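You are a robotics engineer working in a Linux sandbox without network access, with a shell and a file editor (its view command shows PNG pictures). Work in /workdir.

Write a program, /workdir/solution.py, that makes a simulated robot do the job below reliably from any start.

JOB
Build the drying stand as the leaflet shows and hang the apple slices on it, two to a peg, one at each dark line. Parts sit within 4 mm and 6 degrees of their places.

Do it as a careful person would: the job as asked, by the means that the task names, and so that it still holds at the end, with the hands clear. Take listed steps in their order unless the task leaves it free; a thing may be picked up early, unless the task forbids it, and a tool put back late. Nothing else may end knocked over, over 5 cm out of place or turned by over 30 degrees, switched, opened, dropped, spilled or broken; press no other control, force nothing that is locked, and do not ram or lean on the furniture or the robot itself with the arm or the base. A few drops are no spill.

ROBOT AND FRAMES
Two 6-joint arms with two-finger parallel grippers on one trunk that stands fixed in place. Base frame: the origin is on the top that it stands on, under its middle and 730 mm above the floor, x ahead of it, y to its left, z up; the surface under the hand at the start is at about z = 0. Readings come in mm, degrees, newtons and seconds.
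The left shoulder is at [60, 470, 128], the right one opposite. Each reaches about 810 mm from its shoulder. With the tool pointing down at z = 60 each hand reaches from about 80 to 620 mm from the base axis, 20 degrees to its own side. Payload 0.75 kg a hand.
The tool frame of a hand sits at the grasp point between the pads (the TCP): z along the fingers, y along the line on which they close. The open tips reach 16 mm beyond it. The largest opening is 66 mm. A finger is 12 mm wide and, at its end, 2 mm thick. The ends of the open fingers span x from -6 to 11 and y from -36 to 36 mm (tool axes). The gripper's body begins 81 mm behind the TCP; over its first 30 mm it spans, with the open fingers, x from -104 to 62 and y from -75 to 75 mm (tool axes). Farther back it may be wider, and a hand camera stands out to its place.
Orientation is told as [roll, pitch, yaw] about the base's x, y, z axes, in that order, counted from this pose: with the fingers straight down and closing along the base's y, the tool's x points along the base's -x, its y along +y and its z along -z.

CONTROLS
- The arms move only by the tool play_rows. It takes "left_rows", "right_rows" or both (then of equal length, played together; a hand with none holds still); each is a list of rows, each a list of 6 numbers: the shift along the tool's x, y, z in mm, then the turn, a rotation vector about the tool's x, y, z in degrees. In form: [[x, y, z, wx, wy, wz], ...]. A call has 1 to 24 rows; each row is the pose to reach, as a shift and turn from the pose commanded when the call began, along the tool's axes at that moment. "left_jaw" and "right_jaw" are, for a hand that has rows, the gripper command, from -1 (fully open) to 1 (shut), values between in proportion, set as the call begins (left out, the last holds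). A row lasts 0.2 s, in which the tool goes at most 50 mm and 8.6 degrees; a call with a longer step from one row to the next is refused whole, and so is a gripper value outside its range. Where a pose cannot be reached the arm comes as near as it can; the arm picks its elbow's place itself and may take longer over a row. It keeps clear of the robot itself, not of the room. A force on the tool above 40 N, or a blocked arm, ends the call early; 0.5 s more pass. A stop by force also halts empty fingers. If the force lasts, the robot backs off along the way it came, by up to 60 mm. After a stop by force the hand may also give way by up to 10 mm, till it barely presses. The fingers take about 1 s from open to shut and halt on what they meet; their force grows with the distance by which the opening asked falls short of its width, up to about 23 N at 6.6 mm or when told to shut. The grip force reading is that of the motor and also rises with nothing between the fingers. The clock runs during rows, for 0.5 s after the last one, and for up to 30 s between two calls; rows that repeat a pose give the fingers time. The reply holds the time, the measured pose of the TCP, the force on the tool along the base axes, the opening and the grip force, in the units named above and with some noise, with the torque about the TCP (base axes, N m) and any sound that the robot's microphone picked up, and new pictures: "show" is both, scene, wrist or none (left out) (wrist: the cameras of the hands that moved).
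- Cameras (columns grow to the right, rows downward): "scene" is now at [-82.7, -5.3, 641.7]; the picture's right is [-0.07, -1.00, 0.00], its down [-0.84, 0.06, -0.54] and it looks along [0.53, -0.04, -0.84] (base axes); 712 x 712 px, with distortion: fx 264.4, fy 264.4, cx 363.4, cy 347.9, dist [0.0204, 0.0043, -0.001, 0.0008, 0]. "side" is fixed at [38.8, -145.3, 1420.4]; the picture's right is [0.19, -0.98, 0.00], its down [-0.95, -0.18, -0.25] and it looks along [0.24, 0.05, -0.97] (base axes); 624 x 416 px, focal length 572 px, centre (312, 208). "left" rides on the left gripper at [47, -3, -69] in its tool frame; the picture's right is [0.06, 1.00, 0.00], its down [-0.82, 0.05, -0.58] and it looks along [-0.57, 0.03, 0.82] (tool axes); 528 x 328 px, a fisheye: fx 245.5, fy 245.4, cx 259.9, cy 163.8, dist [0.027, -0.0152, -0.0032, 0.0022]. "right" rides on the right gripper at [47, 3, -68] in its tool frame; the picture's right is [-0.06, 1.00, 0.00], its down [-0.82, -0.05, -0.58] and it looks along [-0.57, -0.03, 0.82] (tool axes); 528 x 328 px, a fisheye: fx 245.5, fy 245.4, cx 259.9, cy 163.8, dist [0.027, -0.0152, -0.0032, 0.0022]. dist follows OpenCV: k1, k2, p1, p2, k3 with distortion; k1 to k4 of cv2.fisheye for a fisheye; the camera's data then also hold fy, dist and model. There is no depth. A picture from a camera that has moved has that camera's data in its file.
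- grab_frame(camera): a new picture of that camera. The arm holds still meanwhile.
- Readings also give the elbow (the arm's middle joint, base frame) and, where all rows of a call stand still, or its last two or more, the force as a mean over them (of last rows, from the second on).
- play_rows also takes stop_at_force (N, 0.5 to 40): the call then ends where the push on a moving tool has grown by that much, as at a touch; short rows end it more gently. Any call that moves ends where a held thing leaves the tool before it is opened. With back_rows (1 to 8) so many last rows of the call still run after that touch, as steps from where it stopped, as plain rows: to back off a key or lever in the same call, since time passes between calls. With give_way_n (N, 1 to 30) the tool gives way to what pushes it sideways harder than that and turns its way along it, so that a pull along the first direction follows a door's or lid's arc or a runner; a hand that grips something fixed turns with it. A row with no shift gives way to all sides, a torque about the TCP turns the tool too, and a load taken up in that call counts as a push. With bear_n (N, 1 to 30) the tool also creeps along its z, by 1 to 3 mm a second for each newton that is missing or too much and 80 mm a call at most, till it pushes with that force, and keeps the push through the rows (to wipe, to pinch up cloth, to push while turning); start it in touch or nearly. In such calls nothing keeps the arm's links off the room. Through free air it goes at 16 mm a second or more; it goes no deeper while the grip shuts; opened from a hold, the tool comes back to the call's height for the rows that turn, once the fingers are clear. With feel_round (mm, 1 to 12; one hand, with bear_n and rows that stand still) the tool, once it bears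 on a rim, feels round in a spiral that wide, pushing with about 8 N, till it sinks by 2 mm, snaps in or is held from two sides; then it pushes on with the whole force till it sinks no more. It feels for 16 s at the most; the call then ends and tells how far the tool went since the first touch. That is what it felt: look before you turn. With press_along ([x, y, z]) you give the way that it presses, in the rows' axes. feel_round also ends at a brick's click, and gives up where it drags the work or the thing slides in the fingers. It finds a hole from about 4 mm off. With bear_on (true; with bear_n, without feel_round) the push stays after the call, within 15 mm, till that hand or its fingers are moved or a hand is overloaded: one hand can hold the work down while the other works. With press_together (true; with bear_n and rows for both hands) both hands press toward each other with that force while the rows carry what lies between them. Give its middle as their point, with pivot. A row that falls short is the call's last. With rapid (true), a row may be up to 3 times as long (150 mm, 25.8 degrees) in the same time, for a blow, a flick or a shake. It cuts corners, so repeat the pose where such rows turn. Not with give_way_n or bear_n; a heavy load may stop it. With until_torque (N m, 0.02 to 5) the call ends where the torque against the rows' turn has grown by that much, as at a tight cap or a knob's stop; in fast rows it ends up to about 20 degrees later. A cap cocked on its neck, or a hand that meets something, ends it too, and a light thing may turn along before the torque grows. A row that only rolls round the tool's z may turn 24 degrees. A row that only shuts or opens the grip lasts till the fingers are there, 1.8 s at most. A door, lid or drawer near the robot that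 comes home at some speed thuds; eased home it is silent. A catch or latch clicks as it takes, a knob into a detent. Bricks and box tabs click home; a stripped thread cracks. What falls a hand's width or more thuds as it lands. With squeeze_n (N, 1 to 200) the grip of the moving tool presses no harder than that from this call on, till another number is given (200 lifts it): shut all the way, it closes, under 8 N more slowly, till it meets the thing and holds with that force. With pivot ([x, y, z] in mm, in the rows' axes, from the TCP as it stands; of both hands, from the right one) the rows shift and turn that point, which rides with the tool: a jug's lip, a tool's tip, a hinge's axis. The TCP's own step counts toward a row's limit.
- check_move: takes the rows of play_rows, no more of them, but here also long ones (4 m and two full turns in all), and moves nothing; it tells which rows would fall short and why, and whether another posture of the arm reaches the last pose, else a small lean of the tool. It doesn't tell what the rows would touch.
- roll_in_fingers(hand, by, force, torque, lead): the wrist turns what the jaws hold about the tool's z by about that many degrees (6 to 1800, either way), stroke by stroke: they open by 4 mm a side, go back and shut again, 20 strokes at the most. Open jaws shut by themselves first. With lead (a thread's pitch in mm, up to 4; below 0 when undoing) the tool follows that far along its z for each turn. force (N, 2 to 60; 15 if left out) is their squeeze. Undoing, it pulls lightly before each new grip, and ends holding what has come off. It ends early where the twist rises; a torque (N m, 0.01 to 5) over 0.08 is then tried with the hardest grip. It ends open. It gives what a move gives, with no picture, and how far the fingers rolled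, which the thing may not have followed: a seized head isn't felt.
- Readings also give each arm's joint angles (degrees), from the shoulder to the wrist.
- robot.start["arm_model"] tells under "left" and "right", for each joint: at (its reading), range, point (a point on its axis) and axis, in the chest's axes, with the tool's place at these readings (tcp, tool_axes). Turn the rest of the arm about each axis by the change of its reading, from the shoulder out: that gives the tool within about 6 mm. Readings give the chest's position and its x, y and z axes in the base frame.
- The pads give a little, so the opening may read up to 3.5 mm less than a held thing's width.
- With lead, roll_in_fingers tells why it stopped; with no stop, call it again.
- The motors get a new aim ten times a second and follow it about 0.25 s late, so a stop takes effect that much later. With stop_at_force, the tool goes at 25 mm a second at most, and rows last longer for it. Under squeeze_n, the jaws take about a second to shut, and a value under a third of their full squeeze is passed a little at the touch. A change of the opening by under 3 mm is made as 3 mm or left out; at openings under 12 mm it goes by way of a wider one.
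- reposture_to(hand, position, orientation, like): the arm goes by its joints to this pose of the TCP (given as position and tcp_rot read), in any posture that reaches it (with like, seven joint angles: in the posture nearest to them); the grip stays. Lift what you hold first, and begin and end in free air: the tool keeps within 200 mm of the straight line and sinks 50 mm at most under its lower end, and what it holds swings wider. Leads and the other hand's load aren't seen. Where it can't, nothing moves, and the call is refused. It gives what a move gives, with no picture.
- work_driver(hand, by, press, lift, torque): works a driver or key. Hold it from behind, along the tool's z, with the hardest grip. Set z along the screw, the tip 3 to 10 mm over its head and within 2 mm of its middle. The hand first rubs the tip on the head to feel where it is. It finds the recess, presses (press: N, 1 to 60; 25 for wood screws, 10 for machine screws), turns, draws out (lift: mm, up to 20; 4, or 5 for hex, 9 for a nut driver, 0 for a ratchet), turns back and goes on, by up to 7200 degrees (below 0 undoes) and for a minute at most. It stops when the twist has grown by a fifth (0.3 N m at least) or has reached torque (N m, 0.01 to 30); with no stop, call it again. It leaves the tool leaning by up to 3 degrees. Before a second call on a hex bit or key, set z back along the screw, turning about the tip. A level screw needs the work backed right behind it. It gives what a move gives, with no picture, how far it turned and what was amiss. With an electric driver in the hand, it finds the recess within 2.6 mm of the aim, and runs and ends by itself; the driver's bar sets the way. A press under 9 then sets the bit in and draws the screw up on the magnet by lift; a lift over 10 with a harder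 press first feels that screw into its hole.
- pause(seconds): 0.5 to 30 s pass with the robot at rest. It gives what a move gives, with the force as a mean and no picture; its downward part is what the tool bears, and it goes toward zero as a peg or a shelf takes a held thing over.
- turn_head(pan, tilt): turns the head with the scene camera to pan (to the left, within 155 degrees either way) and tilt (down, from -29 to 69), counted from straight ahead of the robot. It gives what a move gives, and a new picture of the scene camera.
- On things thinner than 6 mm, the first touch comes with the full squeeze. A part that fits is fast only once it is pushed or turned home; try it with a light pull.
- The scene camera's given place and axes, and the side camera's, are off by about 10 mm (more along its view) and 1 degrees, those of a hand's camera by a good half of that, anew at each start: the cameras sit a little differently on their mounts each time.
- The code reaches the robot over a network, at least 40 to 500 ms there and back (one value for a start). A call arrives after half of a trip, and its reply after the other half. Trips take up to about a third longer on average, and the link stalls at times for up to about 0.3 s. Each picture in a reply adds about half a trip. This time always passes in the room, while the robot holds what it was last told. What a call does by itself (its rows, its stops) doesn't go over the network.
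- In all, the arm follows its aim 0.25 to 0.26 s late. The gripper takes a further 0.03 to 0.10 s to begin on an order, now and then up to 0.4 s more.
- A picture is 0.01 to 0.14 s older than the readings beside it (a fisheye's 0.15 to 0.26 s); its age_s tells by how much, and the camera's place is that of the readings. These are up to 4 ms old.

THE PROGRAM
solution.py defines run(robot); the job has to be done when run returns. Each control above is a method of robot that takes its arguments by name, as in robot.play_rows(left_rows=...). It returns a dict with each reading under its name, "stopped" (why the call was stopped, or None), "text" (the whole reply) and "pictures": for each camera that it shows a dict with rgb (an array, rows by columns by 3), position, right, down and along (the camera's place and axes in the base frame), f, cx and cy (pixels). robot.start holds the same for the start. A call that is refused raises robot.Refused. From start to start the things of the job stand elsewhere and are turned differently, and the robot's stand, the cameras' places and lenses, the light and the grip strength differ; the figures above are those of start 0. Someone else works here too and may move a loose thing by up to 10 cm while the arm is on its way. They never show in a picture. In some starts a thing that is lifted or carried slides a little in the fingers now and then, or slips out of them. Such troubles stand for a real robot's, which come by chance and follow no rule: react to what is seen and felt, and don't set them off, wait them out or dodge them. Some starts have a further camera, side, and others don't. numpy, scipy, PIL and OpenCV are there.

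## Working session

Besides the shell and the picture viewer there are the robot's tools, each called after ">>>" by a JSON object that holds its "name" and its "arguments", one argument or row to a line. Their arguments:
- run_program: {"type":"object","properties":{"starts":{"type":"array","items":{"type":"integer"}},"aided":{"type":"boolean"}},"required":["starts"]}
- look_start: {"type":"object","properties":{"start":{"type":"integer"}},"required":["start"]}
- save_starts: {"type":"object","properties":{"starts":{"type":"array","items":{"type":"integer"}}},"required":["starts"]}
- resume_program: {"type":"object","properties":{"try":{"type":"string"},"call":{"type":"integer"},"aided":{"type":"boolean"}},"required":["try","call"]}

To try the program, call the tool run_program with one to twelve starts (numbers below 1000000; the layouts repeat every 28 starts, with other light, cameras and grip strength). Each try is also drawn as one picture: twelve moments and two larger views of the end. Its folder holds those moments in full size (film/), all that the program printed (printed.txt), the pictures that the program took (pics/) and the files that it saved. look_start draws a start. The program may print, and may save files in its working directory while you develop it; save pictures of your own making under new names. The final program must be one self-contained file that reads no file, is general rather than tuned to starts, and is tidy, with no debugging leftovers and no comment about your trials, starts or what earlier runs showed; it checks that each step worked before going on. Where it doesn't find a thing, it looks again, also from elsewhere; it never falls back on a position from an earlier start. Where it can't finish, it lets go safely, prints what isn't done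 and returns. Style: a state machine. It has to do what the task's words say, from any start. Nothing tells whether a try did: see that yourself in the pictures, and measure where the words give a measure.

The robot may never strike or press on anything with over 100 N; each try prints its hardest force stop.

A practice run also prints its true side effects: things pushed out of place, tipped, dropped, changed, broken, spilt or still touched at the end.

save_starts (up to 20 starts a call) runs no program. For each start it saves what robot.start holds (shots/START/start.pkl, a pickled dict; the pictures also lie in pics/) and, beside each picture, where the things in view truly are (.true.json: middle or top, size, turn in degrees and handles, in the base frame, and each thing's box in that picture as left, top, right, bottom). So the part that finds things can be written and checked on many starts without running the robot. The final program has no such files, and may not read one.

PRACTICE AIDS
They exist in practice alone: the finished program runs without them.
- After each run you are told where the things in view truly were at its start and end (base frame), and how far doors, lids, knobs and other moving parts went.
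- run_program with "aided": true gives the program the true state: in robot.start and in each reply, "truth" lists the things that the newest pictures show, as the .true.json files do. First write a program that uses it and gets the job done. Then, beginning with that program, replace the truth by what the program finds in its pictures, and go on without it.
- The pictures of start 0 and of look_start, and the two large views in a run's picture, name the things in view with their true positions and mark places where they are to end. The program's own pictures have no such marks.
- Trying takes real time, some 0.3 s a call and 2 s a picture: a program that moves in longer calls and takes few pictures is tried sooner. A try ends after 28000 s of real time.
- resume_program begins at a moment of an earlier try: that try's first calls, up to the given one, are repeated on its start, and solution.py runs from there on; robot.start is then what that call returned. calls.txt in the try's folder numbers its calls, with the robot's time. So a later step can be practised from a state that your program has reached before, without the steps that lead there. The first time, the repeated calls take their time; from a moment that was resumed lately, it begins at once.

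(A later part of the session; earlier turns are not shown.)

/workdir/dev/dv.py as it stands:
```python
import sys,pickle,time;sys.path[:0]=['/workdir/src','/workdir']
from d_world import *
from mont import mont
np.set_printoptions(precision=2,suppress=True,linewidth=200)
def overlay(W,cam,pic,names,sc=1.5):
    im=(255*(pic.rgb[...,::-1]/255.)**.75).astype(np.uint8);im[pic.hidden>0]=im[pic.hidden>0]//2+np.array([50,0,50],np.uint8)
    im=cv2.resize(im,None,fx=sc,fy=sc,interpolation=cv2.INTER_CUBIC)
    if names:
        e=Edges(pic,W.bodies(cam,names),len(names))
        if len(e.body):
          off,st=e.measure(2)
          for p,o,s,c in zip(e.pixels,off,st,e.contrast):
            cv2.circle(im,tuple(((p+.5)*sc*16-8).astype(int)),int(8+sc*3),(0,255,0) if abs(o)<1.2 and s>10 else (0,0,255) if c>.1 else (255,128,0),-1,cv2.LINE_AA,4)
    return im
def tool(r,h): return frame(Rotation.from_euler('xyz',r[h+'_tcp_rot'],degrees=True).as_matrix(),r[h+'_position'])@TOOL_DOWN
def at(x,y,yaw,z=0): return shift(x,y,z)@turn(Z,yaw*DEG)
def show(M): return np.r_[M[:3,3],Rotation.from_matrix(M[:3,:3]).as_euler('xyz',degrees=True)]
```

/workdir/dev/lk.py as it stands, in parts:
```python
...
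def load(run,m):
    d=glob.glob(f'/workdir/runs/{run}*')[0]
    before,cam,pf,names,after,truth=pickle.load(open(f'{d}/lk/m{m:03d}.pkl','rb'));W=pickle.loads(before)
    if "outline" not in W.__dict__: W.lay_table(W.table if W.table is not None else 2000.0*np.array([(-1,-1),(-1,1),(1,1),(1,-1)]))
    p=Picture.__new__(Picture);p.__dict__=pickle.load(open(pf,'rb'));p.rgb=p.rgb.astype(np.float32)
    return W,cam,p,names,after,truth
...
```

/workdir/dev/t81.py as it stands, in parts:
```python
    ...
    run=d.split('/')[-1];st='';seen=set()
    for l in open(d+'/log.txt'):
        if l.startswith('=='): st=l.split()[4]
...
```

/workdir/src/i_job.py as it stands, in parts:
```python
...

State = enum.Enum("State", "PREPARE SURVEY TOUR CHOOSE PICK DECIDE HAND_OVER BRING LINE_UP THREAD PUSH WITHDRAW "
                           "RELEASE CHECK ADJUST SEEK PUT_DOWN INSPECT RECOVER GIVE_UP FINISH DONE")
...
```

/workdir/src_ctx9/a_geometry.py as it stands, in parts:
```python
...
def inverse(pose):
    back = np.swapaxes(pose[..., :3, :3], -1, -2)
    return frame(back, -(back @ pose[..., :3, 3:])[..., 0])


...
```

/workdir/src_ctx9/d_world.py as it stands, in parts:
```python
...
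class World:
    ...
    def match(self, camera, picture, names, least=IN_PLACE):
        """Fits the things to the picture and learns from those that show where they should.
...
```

View /workdir/v/a.png

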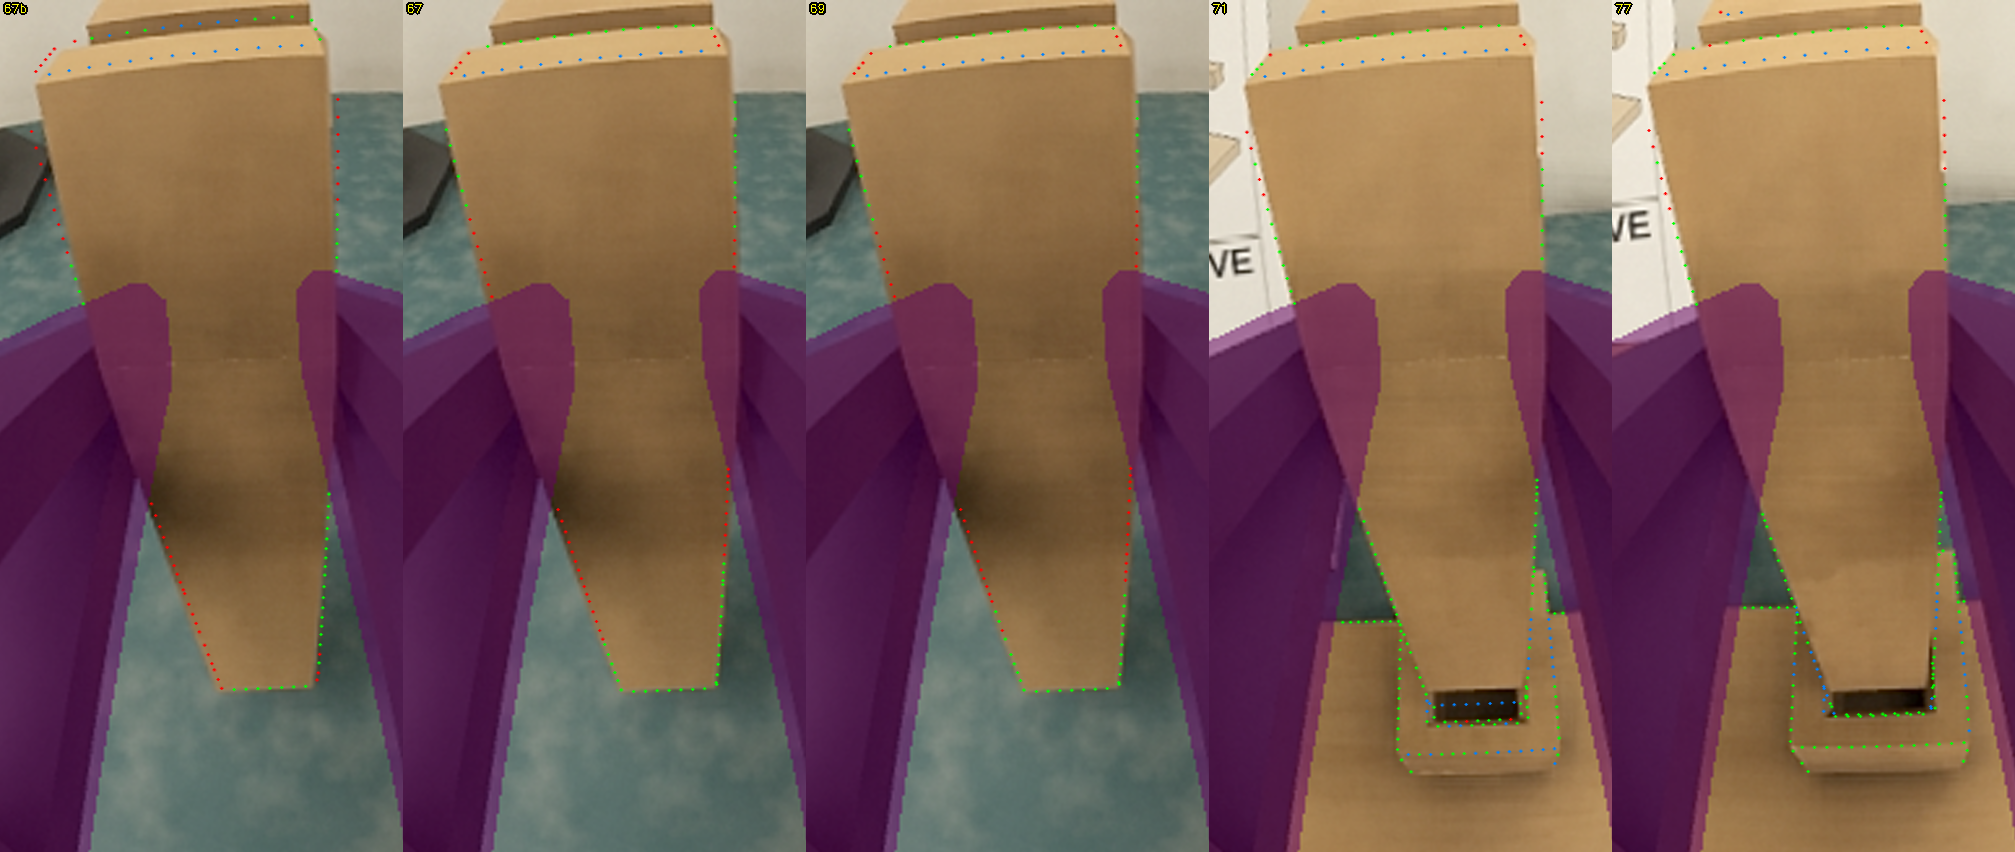

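```bash
cd /workdir/dev; cat > t85.py <<'EOF'
from lk import *
import re
np.set_printoptions(precision=1,suppress=True,linewidth=200)
out=[]
for d in sorted(glob.glob('/workdir/runs/02[5789]_*')+glob.glob('/workdir/runs/030_*')):
    run=d.split('/')[-1];st='';seen={};g=[]
    for l in open(d+'/log.txt'):
        if l.startswith('=='):
            st=l.split()[4]
            if 'fork' in l: break
        if l.startswith('     ['): g.append(round(float(l[l.index('[')+1:l.index(']')].split()[2])))
        m=re.match(r' +m(\d+) c(\d+) [lr] mast:([\d.]+)$',l.rstrip())
        if m and st in('PICK','BRING','LINE_UP','PUSH','HAND_OVER','WITHDRAW') and m[2] not in seen:
            try: W,cam,p,names,after,_=load(run,int(m[1]))
            except FileNotFoundError: continue
            if W.parent['mast']==cam.split()[0]: seen[m[2]]=(int(m[1]),st,float(m[3]),W.seat['mast'],after['s']['mast'],cam)
    v=list(seen.values())
    if not v: continue
    out+=[(run,)+x[:3] for x in v]
    k=[i for i,x in enumerate(v) if x[1]=='BRING']
    if not k: continue
    v=v[k[0]-1:];s0=v[0][3];gp=inverse(s0)
    print(run[-11:],v[0][5][0],'h%.0f'%gp[2,3],'side%d'%(abs(gp[0,1])>0.7),'lean%.0f'%(np.arccos(-gp[2,2])/DEG*np.sign(gp[2,0])),' '.join('%.2f(%.0f)'%(x[2],np.linalg.norm((inverse(s0)@x[4])[:2,3])) for x in v[:7]),g[:8])
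pickle.dump(out,open('/tmp/heldmast.pkl','wb'))
EOF
python t85.py
```

```text
025_start58 r h132 side0 lean-15 0.97(0) 0.93(0) 0.93(0) 0.94(0) 0.93(1) 0.94(0) 0.91(0) [23, 11, 0]
025_start61 r h131 side0 lean-30 0.95(2) 0.95(2) 0.95(2) 0.96(2) 0.96(3) 0.98(3) 0.98(3) [23, 12, 0]
027_start65 r h126 side0 lean75 0.98(2) 0.82(2) 0.80(2) 0.85(2) 0.80(2) 0.85(1) 0.92(1) [22, 10, -2]
027_start66 r h97 side1 lean75 0.63(1) 0.63(1) 0.62(1) 0.61(1) 0.68(1) 0.80(1) 0.83(3) [25, 15, 9, 4, 4]
027_start67 r h131 side0 lean-30 0.99(1) 0.95(3) 0.94(2) 0.95(3) 0.94(1) 0.94(1) 0.97(1) [21, 5, -1]
027_start68 r h132 side0 lean-0 0.95(1) 0.92(1) 0.91(2) 0.90(2) 0.90(2) 0.89(2) 0.88(2) [16, 2, -1]
027_start69 l h126 side0 lean75 0.95(0) 0.96(0) 0.96(0) 0.94(0) 0.92(0) 0.90(1) 0.90(1) [23, 11, -1]
027_start70 r h97 side1 lean75 0.70(1) 0.69(1) 0.70(1) 0.84(1) 0.87(3) 0.91(2) 0.94(2) [30, 22, 13, 1]
027_start71 r h132 side0 lean-15 0.96(1) 0.95(1) 0.94(1) 0.93(1) 0.94(1) 0.94(1) 0.88(1) [23, 11, -1]
027_start72 l h131 side0 lean-30 0.94(1) 0.97(2) 0.97(2) 0.96(2) 0.95(1) 0.96(1) 0.95(2) [22, 21, 17, 8, 2, 5, 0]
028_start73 l h126 side0 lean75 0.95(2) 0.94(2) 0.94(2) 0.94(1) 0.92(2) 0.93(2) 0.93(2) [30, 27, 24, 17, 13, 9, 5, 3]
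028_start74 r h131 side0 lean-30 0.99(1) 0.96(2) 0.97(2) 0.99(2) 0.99(2) 0.98(2) 0.98(2) [30, 16, 3, -1]
028_start75 r h126 side0 lean75 0.98(1) 0.97(1) 0.97(1) 0.97(1) 0.96(1) 0.96(1) 0.95(1) [31, 21, 11, 0]
028_start76 r h132 side0 lean-0 0.95(3) 0.85(3) 0.91(3) 0.91(3) 0.91(3) 0.89(3) 0.84(3) [20, 9, -1]
028_start77 r h131 side0 lean-30 0.98(2) 0.96(1) 0.85(2) 0.93(2) 0.91(2) 0.93(2) 0.94(2) [30, 23, 13, 1, -1]
028_start78 r h132 side0 lean-15 0.97(3) 0.94(3) 0.93(3) 0.95(3) 0.93(4) 0.95(32) 0.84(32) []
028_start79 r h132 side0 lean-0 0.93(1) 0.88(1) 0.78(1) 0.81(1) 0.84(2) 0.83(2) 0.85(2) [21, 7, -1]
028_start80 r h132 side0 lean-15 0.97(1) 0.95(0) 0.93(1) 0.94(1) 0.96(3) 0.92(1) 0.88(1) [30, 22, 10, -1]
028_start81 r h131 side0 lean-30 0.96(3) 0.95(3) 0.96(3) 0.95(3) 0.96(4) 0.96(4) 0.94(5) [22, 5, -1]
028_start82 r h131 side0 lean-30 0.99(1) 0.98(1) 0.97(1) 0.97(1) 0.97(1) 0.95(1) 0.97(1) [17, 7]
028_start83 l h131 side0 lean-30 0.96(1) 0.93(1) 0.89(1) 0.92(0) 0.88(1) 0.90(1) 0.87(0) [19, 6, -1]
029_start76 r h132 side0 lean-0 0.95(3) 0.87(3) 0.87(3) 0.86(3) 0.84(3) 0.91(2) 0.84(2) [22, 10, -1]
029_start78 r h132 side0 lean-15 0.99(1) 0.94(1) 0.95(1) 0.95(1) 0.94(1) 0.94(0) 0.94(1) [23, 13, 2, 0]
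029_start82 r h131 side0 lean-30 1.00(1) 0.98(1) 0.97(1) 0.98(1) 0.97(1) 0.97(2) 0.97(2) [23, 14, 3, -1]
029_start83 l h131 side0 lean-30 0.97(0) 0.93(0) 0.90(0) 0.93(0) 0.93(1) 0.88(1) 0.89(1) [20, 5, -1]
029_start84 r h132 side0 lean-15 0.92(1) 0.94(1) 0.92(1) 0.93(2) 0.94(1) 0.92(1) 0.94(3) [31, 24, 14, 3, -2]
029_start85 r h131 side0 lean-30 0.98(1) 0.93(1) 0.91(1) 0.93(1) 0.94(1) 0.97(1) 0.98(1) [24, 15, 13, 5, 3, 1, 2]
029_start86 r h132 side0 lean-15 0.97(1) 0.95(2) 0.94(2) 0.95(1) 0.97(1) 0.96(1) 0.95(1) [22, 9, -1]
029_start87 r h132 side0 lean-15 0.97(1) 0.95(1) 0.95(1) 0.96(1) 0.96(1) 0.95(1) 0.95(1) [23, 12, 2, 0]
030_start88 l h97 side0 lean75 0.18(0) 0.81(2) 0.99(50) 0.99(50) 0.98(0) 0.97(1) 0.97(0) [22, 13, 9, 0]
030_start89 r h131 side0 lean-30 0.98(0) 0.96(1) 0.96(0) 0.96(0) 0.94(4) 0.95(1) 0.96(1) [30, 22, 10, -1]
030_start90 r h126 side0 lean75 0.94(1) 0.93(1) 0.94(1) 0.93(1) 0.87(1) 0.93(1) 0.94(2) [23, 14, 2, -2]
030_start91 r h132 side0 lean-0 0.97(1) 0.88(1) 0.88(1) 0.89(1) 0.84(1) 0.85(1) 0.83(1) [17, 5, -2]
030_start92 r h132 side0 lean-15 0.98(0) 0.95(1) 0.96(1) 0.96(0) 0.96(1) 0.96(0) 0.94(1) [23, 13, 4, 1]
030_start93 r h126 side0 lean75 0.97(1) 0.90(1) 0.90(1) 0.91(1) 0.92(1) 0.92(2) 0.89(2) [30, 23, 11, -1]
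030_start94 r h97 side1 lean75 0.73(1) 0.94(4) 0.93(4) 0.88(7) 0.88(11) 0.90(10) 0.91(11) [30, 30, 30, 31, 58, 31, 31, 30]
030_start95 r h131 side0 lean-30 0.98(2) 0.95(2) 0.96(2) 0.96(2) 0.96(5) 0.95(1) 0.95(1) [30, 20, 9, -1]
030_start96 r h132 side0 lean-0 0.97(2) 0.78(4) 0.87(2) 0.87(2) 0.86(2) 0.86(2) 0.83(2) [22, 10, -1]
030_start97 l h126 side0 lean75 0.95(2) 0.95(2) 0.94(2) 0.94(2) 0.95(1) 0.94(0) 0.93(0) [31, 18, 6, -1]
030_start98 r h97 side1 lean75 0.77(1) 0.79(1) 0.76(1) 0.76(1) 0.81(1) 0.84(3) 0.84(5) [21, 12, 4, 1]
```

```bash
cd /workdir; ls; wc -l src/*.py
```

```text
__pycache__
dev
mont.py
pics
runs
shots
solution.py
src
src_ctx4
src_ctx5
src_ctx6
src_ctx7
src_ctx8
src_ctx9
start0
v
   165 src/a_geometry.py
   317 src/b_shapes.py
   222 src/c_vision.py
   216 src/d_world.py
   170 src/e_search.py
    91 src/f_plan.py
   167 src/g_arms.py
   232 src/h_grips.py
   676 src/i_job.py
  2256 total
```

```bash
cd /workdir; cat src/i_job.py
```

```text
from h_grips import *

# ---------------------------------------------------------------- the job

PARKED = {hand: shift(290, SHOULDER[hand][Y], 320) @ TOOL_DOWN for hand in HANDS}
SQUEEZE = {"mast": 200, "bar": 200, "peg": 200, "slice": 5}
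FOUND_YAWS = {"foot": (0, 180), "rack": (0, 90), "rest": (0, 180), "bar": (0,), "mast": range(0, 180, 30)}
STORED = {"rest": {f"peg{i}": shift(x, 55.4, 27.4) for i, x in enumerate(REST_SLOTS)},
          "rack": {f"slice{i}": shift(x, y, 37.9) for i, (x, y) in enumerate(RACK_SLOTS)}}
STORED_PLAY = {"rest": spread((1.5, 3, 0.3), (0.2, 0.01, 1.2)), "rack": spread((1, 1, 0.3), (2, 0.01, 1))}
SEATED_PLAY = {"mast": spread((0.3, 0.3, 1), (0.7, 0.7, 0.8)), "bar": spread((0.4, 0.3, 0.5), (0.8, 1, 1)),
               "peg": spread((0.2, 1, 0.2), (1.3, 0.01, 1.3)), "slice": spread((0.7, 2, 0.4), (2, 0.01, 2))}
TIPS = {"mast": (0, 0, 0), "bar": (0, 0, -15), "peg": (0, TENON, 0), "slice": (0, 0, 0)}
GRIP_PLAY = spread((1.5, 0.4, 1.5), (1.5, 3, 1.5))
SURE, CERTAIN = 0.75, 0.85
# The support that the two ends of its peel give to a held slice, whose other edges are faint in the shade.
PEEL_CREDIT = 0.33
HOME = 1.2
STROKES = {"mast": 13, "bar": 13, "peg": 8, "slice": 11}
# How far toward the hand's camera a part is aimed at each try, as that camera judges range least well.
AIM_OFFSETS = (0.5, 1.6, -0.4, 2.8, -1.6, 0.8, 4, -2.8)
PLACED = (4, 6)
WELL_PLACED = collections.defaultdict(lambda: (3, 5), peg=(2.2, 5))

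State = enum.Enum("State", "PREPARE SURVEY TOUR CHOOSE PICK DECIDE HAND_OVER BRING LINE_UP THREAD PUSH WITHDRAW "
                           "RELEASE CHECK ADJUST SEEK PUT_DOWN INSPECT RECOVER GIVE_UP FINISH DONE")
MOST_VISITS = collections.defaultdict(lambda: 60, {State.RECOVER: 10, State.WITHDRAW: 16, State.HAND_OVER: 8,
                                                   State.GIVE_UP: 3, State.FINISH: 2})
WAYS_OUT = {State.GIVE_UP: State.FINISH, State.FINISH: State.DONE}
MOST_ADJUSTMENTS = 3


def lying_doubt(seat, shifts, degrees):
    """The covariance, in its own frame, of a thing that lies flat and may be shifted and turned so much."""
    into = adjoint(frame(seat[:3, :3].T))
    return into @ spread((shifts, shifts, 0.1), (0.05, 0.05, degrees)) @ into.T


def around(point, doubt):
    """A covariance that is told about a thing's point, in the thing's own frame."""
    return adjoint(shift(*point)) @ doubt @ adjoint(shift(*point)).T


def remoteness(pose):
    return np.linalg.norm(pose[:3, 3] - SHOULDER["right"])


class Job:
    """The state machine; each state is the method of its name and returns the next state."""

    def __init__(self, robot):
        self.world = World()
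        self.body = Body(robot, self.world)
        self.state, self.failed, self.visits = State.PREPARE, None, collections.Counter()
        self.order, self.filled = list(PLACES), {"ground": "foot"}
        self.misses = collections.defaultdict(collections.Counter)
        self.unchecked, self.lost, self.inspected = [], [], False
        self.goal = self.part = self.origin = self.plan = self.picture = None
        self.hand, self.grip, self.engaged, self.offset, self.stalls = None, None, False, np.zeros(3), 0

    def step(self):
        """Runs the current state. Trouble leads to recovery, and too many tries at one place to giving up."""
        self.visits[self.goal, self.state] += 1
        if self.visits[self.goal, self.state] > MOST_VISITS[self.state]:
            self.state = WAYS_OUT.get(self.state, State.GIVE_UP)
            return
        try:
            self.state = getattr(self, self.state.name.lower())()
        except (Trouble, self.body.robot.Refused, np.linalg.LinAlgError) as trouble:
            print(f"Trouble in {self.state.name}: {trouble}")
            self.failed = self.state
            self.state = self.state if self.state in WAYS_OUT else State.RECOVER

    def undone(self):
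        return [goal for goal in self.order
                if goal not in self.filled or goal in self.unchecked or self.misplaced(goal, PLACED)]

    # ------------------------------------------------------------ seeing

    @property
    def place(self):
        return PLACES[self.goal]

    @property
    def base(self):
        return self.filled[self.place.on]

    def root(self, name):
        return name if self.world.parent[name] in (None, *HANDS) else self.root(self.world.parent[name])

    def unsettle(self, name, share=1):
        """Allows for a thing's having moved: within its play, or a little in the fingers or on the table."""
        world = self.world
        if world.parent[name] in HANDS:
            into = adjoint(inverse(world.seat[name]))
            doubt = into @ GRIP_PLAY @ into.T
        elif world.parent[name] is None:
            doubt = lying_doubt(world.seat[name], 2, 0.7 + 100 / SHAPES[kind_of(name)].size)
        else:
            doubt = SEATED_PLAY[kind_of(name)]
        world.loosen(name, doubt * share ** 2)

    def shake(self, name, share=1):
        for member in self.world.family(self.root(name)):
            self.unsettle(member, share)

    def look(self, hand, *names):
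        """The supports for these things, and for all that is joined to them, in a new picture of the hand's camera."""
        self.picture = self.body.picture(hand + " camera")
        return {member: share for name in names for member, share in self.fit(hand + " camera", name).items()}

    def fit(self, camera, name):
        """Matches a thing where it should be and then, till it shows well, allows for more and more play."""
        world, slide = self.world, None
        edge_on = kind_of(name) == "slice" and world.parent[name] in HANDS
        if edge_on:
            slide = slice_slide(self.picture, inverse(world.pose(camera)) @ world.pose(name))
        if slide is not None:
            world.seat[name] = world.seat[name] @ shift(*slide)
            self.unsettle(name, slide.any())
        start, best = world.state(), (-1, None, {})
        for share in (0, 1) if edge_on else (0, 1, 3):
            world.restore(start)
            self.shake(name, share)
            found = world.match(camera, self.picture, world.family(self.root(name)))
            if slide is not None:
                found[name] = found.get(name, 0) + PEEL_CREDIT
            merit = self.evidence(name, found, name != self.part) - 0.06 * share
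            best = max(best, (merit, world.state(), found), key=lambda entry: entry[0])
            if best[0] >= SURE:
                break
        world.restore(best[1])
        return best[2]

    def expect(self, hand, *names):
        """Raises trouble unless each thing shows where it should; for one out of view, what it stands on must."""
        support = self.look(hand, *names)
        for name in names:
            if self.evidence(name, support, name != self.part) < IN_PLACE:
                raise Trouble(f"the {name} is not where it should be")

    def evidence(self, name, support, indirect=True):
        """The support for a thing; if it is out of view and that will do, for the nearest thing that bears it."""
        if name in support or not indirect:
            return support.get(name, 0)
        return self.evidence(self.world.parent[name], support) if self.world.parent[name] else SURE

    def find_socket(self, camera, picture):
        """Matches the bare foot, turned round if that fits clearly better: only its socket tells the two ways apart."""
        world = self.world
        support = world.match(camera, picture, ["foot"]).get("foot", 0)
        for _ in range(2):
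            kept, needed = world.state(), max(support + 0.08, SURE)
            world.turn_round("foot")
            support = world.match(camera, picture, ["foot"]).get("foot", 0)
            if support < needed:
                world.restore(kept)
                break

    def views(self, point, distance, sides):
        """Brings a free hand's camera to look at a point from each side in turn, and yields that hand."""
        for side in sides:
            for hand in sorted({*HANDS} - {self.hand}, key=lambda hand: np.linalg.norm(point - SHOULDER[hand])):
                if self.world.opening[hand] < OPEN - 6:
                    self.body.grip(hand, OPEN)
                tool = plan_view(self.world, hand, point, distance, side)
                if tool is not None:
                    self.park(OTHER[hand])
                    self.body.travel(hand, tool)
                    yield hand
                    break

    def misplaced(self, goal, limits=None):
        limits = limits or WELL_PLACED[PLACES[goal].kind]
        distance, angle = gap(PLACES[goal].seat, self.world.seat[self.filled[goal]])
        return distance > limits[0] or angle > limits[1]

    def locate(self, hand):
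        """The support for the part on its base: at its seat or, if that fits clearly better, along the way in."""
        world, place = self.world, self.place
        support = self.look(hand, self.part).get(self.part, 0)
        if support < CERTAIN and not world.children(self.part):
            start = world.state()
            outs = (4, 8, 12, 17) if place.kind != "slice" else (-8, -4, 4, 8) if support >= IN_PLACE else range(-34, 35, 5)
            seats = [shift(*place.out * out) @ place.seat for out in outs]
            other = world.choose(hand + " camera", self.picture, self.part, self.base, seats, SEATED_PLAY[place.kind])
            if other.get(self.part, 0) > min(CERTAIN, max(support + 0.25, IN_PLACE)) and other[self.part] > support + 0.1:
                return other[self.part]
            world.restore(start)
        return support

    def lose(self, name):
        """Notes that a part, and all that it bore, has to be sought."""
        world = self.world
        for member in world.family(name):
            if world.parent[member] not in STORED:
                world.put(member, None, world.pose(member), spread(1, 1))
            self.filled = {goal: part for goal, part in self.filled.items() if part != member}
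            self.lost += [member] * (member not in self.lost)
        self.unchecked = [goal for goal in self.unchecked if goal in self.filled]

    # ------------------------------------------------------------ moving

    def park(self, hand):
        if gap(self.world.pose(hand), PARKED[hand])[0] > 40:
            self.body.travel(hand, PARKED[hand])

    def take(self):
        """Comes up to the part as planned, looking on the way, and shuts the fingers on it. Tells what it sat on, and how."""
        world, body, name, hand, grip = self.world, self.body, self.part, self.plan.hand, self.plan.grip
        hold = self.plan.copy @ grip.pose
        body.grip(hand, grip.opening)
        body.travel(hand, world.pose(name) @ hold @ shift(z=-60))
        self.expect(hand, name)
        body.slide(hand, world.pose(name) @ hold @ shift(z=-25))
        self.expect(hand, name)
        body.slide(hand, world.pose(name) @ hold @ shift(z=-8))
        body.settle(hand, world.pose(name) @ hold, within=(1.5, 1, 1.5))
        body.relax(hand)
        if not self.holds(hand, grip):
            raise Trouble(f"the fingers missed the {name}")
        self.shake(name, 0.5)
        origin = world.parent[name], world.seat[name]
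        world.put(name, hand, inverse(grip.pose), np.zeros((6, 6)))
        self.unsettle(name)
        self.hand, self.grip, self.offset, self.inspected = hand, grip, np.zeros(3), False
        return origin

    def holds(self, hand, grip):
        """Shuts the fingers and tells whether they stop at the part's width."""
        for _ in range(2):
            self.body.grip(hand, 0, SQUEEZE[kind_of(self.part)])
        return -4 < self.world.opening[hand] - grip.width < 3

    def let_go(self, parent, seat, doubt):
        """Opens the fingers, takes it that the part now sits so, and backs off."""
        hand = self.hand
        self.body.relax(hand)
        self.body.grip(hand, self.grip.opening)
        self.world.put(self.part, parent, seat, doubt)
        self.hand, self.engaged = None, False
        self.body.slide(hand, self.world.pose(hand) @ shift(z=-60))

    def way_on(self):
        """The best plan for the held part, as it now sits in the fingers."""
        world = self.world
        self.grip = self.grip._replace(pose=inverse(world.seat[self.part]))
        return plan_putting(world, self.hand, self.part, self.grip, self.place, world.pose(self.base), self.misses[self.goal])

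    def aim(self, out):
        """The tool pose that holds the part so far out from its seat."""
        return (self.world.pose(self.base) @ shift(*self.offset) @ way_in(self.place, self.plan.copy, self.plan.slant, out)
                @ inverse(self.world.seat[self.part]))

    def from_seat(self, name):
        """Where something is from the place's seat: how far out along the way in, and its offset across that."""
        offset = (inverse(self.world.pose(self.base)) @ self.world.pose(name) - self.place.seat)[:3, 3]
        return offset @ self.place.out, offset - self.place.out * (offset @ self.place.out)

    def tip(self):
        """The end of the held part that meets the place first, in the tool's frame and with the place's axes."""
        return self.world.seat[self.part] @ inverse(self.plan.copy) @ shift(*TIPS[self.place.kind])

    def creep(self, out):
        """Brings the part on to so far out, and tells by how much its tip is then off the way in."""
        along, tool, tip = abs(self.place.out), self.aim(out), self.tip()
        self.body.creep(self.hand, tool, tip, np.r_[0.15 + 0.85 * along, (0.7 + along) * DEG])
        return np.linalg.norm((inverse(tool @ tip) @ self.world.pose(self.hand) @ tip)[:3, 3] * (1 - along))

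    def gauge(self):
        """Looks how far out the part still is after it has touched its place; once in, it keeps to the line it found."""
        self.shake(self.base)
        self.unsettle(self.part, 0.3)
        self.expect(self.hand, self.base, self.part)
        out, across = self.from_seat(self.part)
        if self.place.kind == "peg" and out < self.place.depth - 4:
            self.offset = np.clip(across, -2.5, 2.5)
        return out

    def wiggle(self, tool):
        """Circles the pushed part about the way in, and twists a peg as far as the arm may, to free it from the rim."""
        world, seat = self.world, self.world.seat[self.part] @ inverse(self.plan.copy)
        across, postures = np.cross(self.place.out, (1, 0, 0)), []
        for phase in np.linspace(0, 4 * np.pi, 25):
            size = min(phase, 4 * np.pi - phase, 2) / 2
            sway = shift(*1.5 * size * (np.cos(phase) * across + (np.sin(phase), 0, 0)))
            for degrees in (10, 6, 3, 0) if self.place.kind == "peg" else (0,):
                joints = world.joints_for(self.hand, tool @ seat @ sway @ turn(Y, degrees * DEG * np.sin(phase / 2))
                                          @ inverse(seat))
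                if leeway(joints) > 3:
                    break
            postures.append(joints)
< truncated lines 293-386 >
...pick(self):
        """Lifts the nearest spare part that can be brought to the place; strays go first."""
        world = self.world
        spare = [name for name in world.things() if kind_of(name) == self.place.kind and name not in self.filled.values()]
        for name in sorted(spare, key=lambda name: (world.parent[name] in STORED, remoteness(world.pose(name)))):
            self.part, self.plan = name, plan_picking(world, name, self.place, world.pose(self.base), self.misses[self.goal])
            if np.isfinite(self.plan.cost):
                break
        else:
            raise Trouble(f"no hand can bring a {self.place.kind} to the {self.goal}")
        self.park(OTHER[self.plan.hand])
        self.origin = self.take()
        self.body.slide(self.hand, shift(z=LIFT) @ world.pose(self.hand))
        self.expect(self.hand, self.part)
        return State.DECIDE

    def decide(self):
        self.plan = self.way_on()
        if np.isinf(self.plan.cost):
            return State.PUT_DOWN
        return State.BRING if self.plan.hand == self.hand else State.HAND_OVER

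    def hand_over(self):
        world, body, giver, held = self.world, self.body, self.hand, self.grip
        meeting = plan_meeting(world, giver, self.part, held, self.plan.grip)
        if meeting is None:
            return State.PUT_DOWN
        body.travel(giver, meeting[0])
        body.relax(giver)
        self.unsettle(self.part, 0.5)
        self.expect(giver, self.part)
        self.plan = self.plan._replace(copy=meeting[1])
        self.take()
        body.grip(giver, held.opening)
        body.slide(giver, world.pose(giver) @ shift(z=-60))
        self.park(giver)
        self.expect(self.hand, self.part)
        return State.DECIDE

    def bring(self):
        self.body.travel(self.hand, self.aim(self.place.depth + STAND_OFF))
        self.unsettle(self.part, 0.5 if self.place.kind == "slice" else 1)
        self.expect(self.hand, self.base, self.part)
        return State.LINE_UP

    def line_up(self):
        """Comes up to the place from straight ahead, so that no joint has to turn back at the last."""
        body, hand, depth = self.body, self.hand, self.place.depth
        toward_camera = unit(self.from_seat(hand + " camera")[1])
        self.offset = toward_camera * AIM_OFFSETS[self.misses[self.goal][hand] % len(AIM_OFFSETS)]
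        body.slide(hand, self.aim(depth + 14))
        self.unsettle(self.part, 0.2)
        self.expect(hand, self.base, self.part)
        body.slide(hand, self.aim(depth + 7), free=False)
        self.creep(depth + 5)
        self.unsettle(self.part, 0.2)
        self.expect(hand, self.base, self.part)
        for out in (3, 2, 1):
            if self.creep(depth + out) < (1.5 if self.place.kind == "slice" else 0.7):
                break
        self.engaged, self.stalls = True, 0
        return State.THREAD if self.place.kind == "slice" else State.PUSH

    def thread(self):
        """Leads a slice just over the end of its peg and, once it is seen to be on, along to its line."""
        self.offset, just_on = np.zeros(3), self.place.depth - STROKES["slice"]
        if self.from_seat(self.part)[0] > just_on:
            self.body.slide(self.hand, self.aim(just_on), 5)
            if self.gauge() > just_on + 5.5:
                return State.WITHDRAW
        self.body.slide(self.hand, self.aim(6), 8)
        self.shake(self.base)
        self.expect(self.hand, self.base)
        self.body.settle(self.hand, self.aim(0), self.tip(), 1.3 + abs(self.place.out))
        return State.RELEASE

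    def push(self):
        """Makes one stroke, short enough not to tip the stand, and looks how far the part got."""
        place, (before, _) = self.place, self.from_seat(self.part)
        target = max(min(before, place.depth + 1) - STROKES[place.kind], -3)
        tool = self.aim(target)
        if before > place.depth - 1 and not self.stalls:
            self.creep(target)
        else:
            self.body.slide(self.hand, tool, 3, False)
        after, stalled = self.gauge(), max(target + 4.5, 3)
        if stalled < after < place.depth + (0.3 if place.kind == "peg" else 4):
            self.wiggle(tool)
            after = self.gauge()
        self.stalls = self.stalls + 1 if after > min(stalled, before - 1) else 0
        if after < (3 if self.stalls else HOME):
            return State.RELEASE
        if self.stalls < 2 and after < place.depth - 0.3:
            return State.PUSH
        return State.RELEASE if after < 9 else State.WITHDRAW

    def withdraw(self):
        """Draws the part straight back for a new try, but lets go of one that is well in and will stay or sink home."""
        body, hand, place, (out, _) = self.body, self.hand, self.place, self.from_seat(self.part)
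        if out < place.depth - 13 and (place.out[Z] or self.failed is State.WITHDRAW):
            self.failed = None
            return State.RELEASE
        self.engaged = out < place.depth - 13
        way = self.world.pose(self.base)[:3, :3] @ place.out * max(place.depth + 20 - out, 14)
        body.relax(hand)
        body.slide(hand, shift(*way) @ self.world.pose(hand), 5, False)
        self.engaged = False
        self.misses[self.goal][hand] += 1
        self.gauge()
        return State.LINE_UP if self.way_on().hand == hand else State.DECIDE

    def release(self):
        hand, place, (out, _) = self.hand, self.place, self.from_seat(self.part)
        if place.kind == "slice" and self.failed is not State.RELEASE:
            self.body.slide(hand, shift(z=-HANG) @ self.world.true_tool(hand, self.body.drives[hand].aim), 4)
        self.filled[self.goal], self.failed = self.part, None
        self.unchecked.append(self.goal)
        self.shake(self.base)
        self.let_go(self.base, shift(*place.out * out * (place.out[Z] == 0)) @ place.seat,
                    SEATED_PLAY[place.kind] + spread(out * place.out[Z] * UP, 0))
        if self.locate(hand) >= IN_PLACE and not self.misplaced(self.goal):
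            self.unchecked.pop()
        return State.CHOOSE

    def check(self):
        """Looks from other sides at a part that did not show at its place."""
        world, self.goal = self.world, self.unchecked[0]
        self.part, pose = self.filled[self.goal], world.pose(self.base) @ self.place.seat
        middle, sightings = carry(pose, [SHAPES[self.place.kind].middle])[0], []
        sides = [pose[:3, :3] @ side for side in ((0.8, -0.5, 1), (-0.8, -0.5, 1), (0, -0.2, 1))]
        for hand in self.views(middle, 190, sides):
            world.put(self.part, self.base, self.place.seat, SEATED_PLAY[self.place.kind] * 2)
            support = self.locate(hand)
            if support >= IN_PLACE:
                sightings.append((support, self.misplaced(self.goal), world.seat[self.part]))
                if support >= CERTAIN and not sightings[-1][1]:
                    break
        self.unchecked.pop(0)
        if not sightings:
            self.lose(self.part)
            return State.CHOOSE
        _, misplaced, seat = max(sightings, key=lambda sighting: sighting[0] - 0.08 * sighting[1])
        world.put(self.part, self.base, seat, SEATED_PLAY[self.place.kind])
        mendable = not world.children(self.part) and self.visits[self.goal, State.ADJUST] < MOST_ADJUSTMENTS
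        return State.ADJUST if misplaced and mendable else State.CHOOSE

    def adjust(self):
        """Takes a part again where it sits, to bring it right home."""
        self.plan = plan_retaking(self.world, self.part, self.place, self.world.pose(self.base))
        if np.isinf(self.plan.cost):
            return State.CHOOSE
        self.unchecked.append(self.goal)
        self.park(OTHER[self.plan.hand])
        self.take()
        del self.filled[self.unchecked.pop()]
        self.engaged, self.stalls = True, 0
        self.gauge()
        return State.THREAD if self.place.kind == "slice" else State.PUSH

    def inspect(self):
        """Looks the whole stand over; parts that don't show at their places get a closer check."""
        pose, seen = self.world.pose("bar"), set()
        for hand in self.views(carry(pose, [(0, -60, 0)])[0], 280, [pose[:3, :3] @ (x, -0.5, 1) for x in (-0.5, 0.5)]):
            self.shake("bar", 0.5)
            seen |= {name for name, share in self.look(hand, "bar").items()
                     if share >= (IN_PLACE if self.world.children(name) else SURE)}
        self.unchecked = [goal for goal in self.order
                          if goal in self.filled and (self.filled[goal] not in seen or self.misplaced(goal))]
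        self.inspected = True
        return State.CHOOSE

    # ------------------------------------------------------------ states: when something has gone wrong

    def recover(self):
        """Finds out what the fingers still hold, and gets both hands clear."""
        world, body = self.world, self.body
        for hand in HANDS:
            body.relax(hand)
        if self.hand and not self.holds(self.hand, self.grip):
            pose = world.pose(self.part)
            height = (world.pose(self.origin[0]) @ self.origin[1])[Z, 3]
            world.put(self.part, None, shift(z=height - pose[Z, 3]) @ pose, spread(1, 1))
            self.hand, self.engaged = None, False
        if self.engaged:
            return State.RELEASE if self.failed is State.RELEASE else State.WITHDRAW
        self.misses[self.goal][self.hand] += self.failed in (State.BRING, State.LINE_UP)
        if not self.hand and self.part and self.part not in self.filled.values():
            self.lose(self.part)
        for hand in sorted(HANDS, key=lambda hand: hand == self.hand):
            if hand != self.hand:
                body.grip(hand, min(max(world.opening[hand], 16) + 8, OPEN))
                if Space(world, hand, world.opening[hand]).clearance(solve(hand, world.pose(hand))) < TRAVEL_MARGIN:
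                    body.slide(hand, world.pose(hand) @ shift(z=-50))
            self.park(hand)
        if self.hand:
            self.unsettle(self.part, 2)
            if self.look(self.hand, self.part).get(self.part, 0) < IN_PLACE:
                return State.PUT_DOWN
            if self.visits[self.goal, State.RECOVER] % 3 == 0:
                self.unchecked += [self.place.on] * (self.place.on in PLACES)
                return State.PUT_DOWN
        return State.SURVEY

    def seek(self):
        """Looks from three sides for a lost part: where it was last, then wherever the head sees its like."""
        world, name = self.world, self.lost[0]
        kind, known = kind_of(name), [other for other in world.things() if other not in self.lost]
        for hand in HANDS:
            self.park(hand)
        overview = Search(self.body.picture("scene"), world.pose("scene"))
        overview.blank_for(kind, world, known)
        for guess in [world.pose(name)] + find([overview], kind, resting(kind), 2)[:4]:
            spot, searches = carry(guess, [SHAPES[kind].middle])[0] * (1, 1, 0) + 30 * UP, []
            sides = (turn(Z, RANDOM.uniform(0, 2) + np.array([0, 2.1, 4.2])) @ (0.6, 0, 1, 0))[:, :3]
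            for hand in self.views(spot, 190 + 1.3 * SHAPES[kind].size, sides):
                if self.look(hand, *STORED, "foot").get(name, 0) >= SURE:
                    self.lost.remove(name)
                    return State.CHOOSE
                searches.append(Search(self.picture, world.pose(hand + " camera")))
                searches[-1].blank_for(kind, world, known)
            if len(searches) > 1 and self.identify(name, searches, spot):
                self.lost.remove(name)
                return State.CHOOSE
        raise Trouble(f"the {name} is nowhere to be seen")

    def identify(self, name, searches, near):
        """Fits a part at each likely pose, and keeps the best if two of the pictures bear it out."""
        world, kind = self.world, kind_of(name)
        shape, known = SHAPES[kind], [other for other in world.things() if other not in self.lost]
        start, best = world.state(), (IN_PLACE + 0.05, None)

        def likely(pose):
            return world.has_room(kind, pose, known) and sum(search.has_colour(shape, pose) for search in searches) > 1

        for loose in (0, 1):
            poses = [*filter(likely, find(searches, kind, resting(kind), 8, loose, near))]
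            for pose, flip in itertools.product(poses[:6], FLIPS[kind]):
                world.restore(start)
                doubt = spread(3, 4) if loose else lying_doubt(pose @ flip, 2, 3)
                world.put(name, None, pose @ flip, around(shape.middle, doubt + spread(0.04 * np.ptp(shape.bounds, axis=0), 0.3)))
                supports = [self.recall(name, search) for search in searches * 2][len(searches):]
                if likely(world.seat[name]):
                    best = max(best, (np.mean(sorted(supports)[-2:]), world.seat[name]), key=lambda entry: entry[0])
        world.restore(start)
        if best[1] is not None:
            world.put(name, None, best[1], around(shape.middle, spread(2, 2)))
        return best[1] is not None

    def recall(self, name, search):
        """The support for a part in an earlier picture."""
        self.world.put("memory", None, search.eye, spread(1, 0.2))
        return self.world.match("memory", search.picture, [name], 0.4).get(name, 0)

    def put_down(self):
        """Sets the held part down to be taken anew: where it came from or, if that doesn't show, on a free spot."""
        world, body, hand = self.world, self.body, self.hand
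        home = world.pose(self.origin[0]) @ self.origin[1]
        for homes in ([home], []):
            pose = plan_laying(world, hand, self.part, self.grip, homes)
            if pose is None:
                raise Trouble(f"there is no place to put the {self.part} down")
            parent = self.origin[0] if self.origin[0] in STORED and gap(pose, home)[0] < 1 else None
            seat = inverse(world.pose(parent)) @ pose
            body.travel(hand, shift(z=LIFT) @ pose @ inverse(world.seat[self.part]))
            if not parent or max(self.look(hand, parent).values(), default=SURE) >= IN_PLACE:
                break
        tool = world.pose(parent) @ seat @ inverse(world.seat[self.part])
        body.settle(hand, shift(z=24) @ tool)
        body.slide(hand, tool, 4)
        self.let_go(parent, seat, STORED_PLAY.get(parent, spread(1, 1)))
        self.lose(self.part)
        return State.CHOOSE

    def give_up(self):
        if self.engaged and self.withdraw() is State.RELEASE:
            self.release()
        if self.hand:
            self.put_down()
        return State.FINISH

    def finish(self):
        for hand in {*HANDS} - {self.hand}:
            self.park(hand)
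        return State.DONE


def run(robot):
    job = Job(robot)
    while job.state is not State.DONE:
        job.step()
    print("Not done: " + ", ".join(job.undone()) if job.undone() else "The stand is built and all slices hang at their lines.")
```

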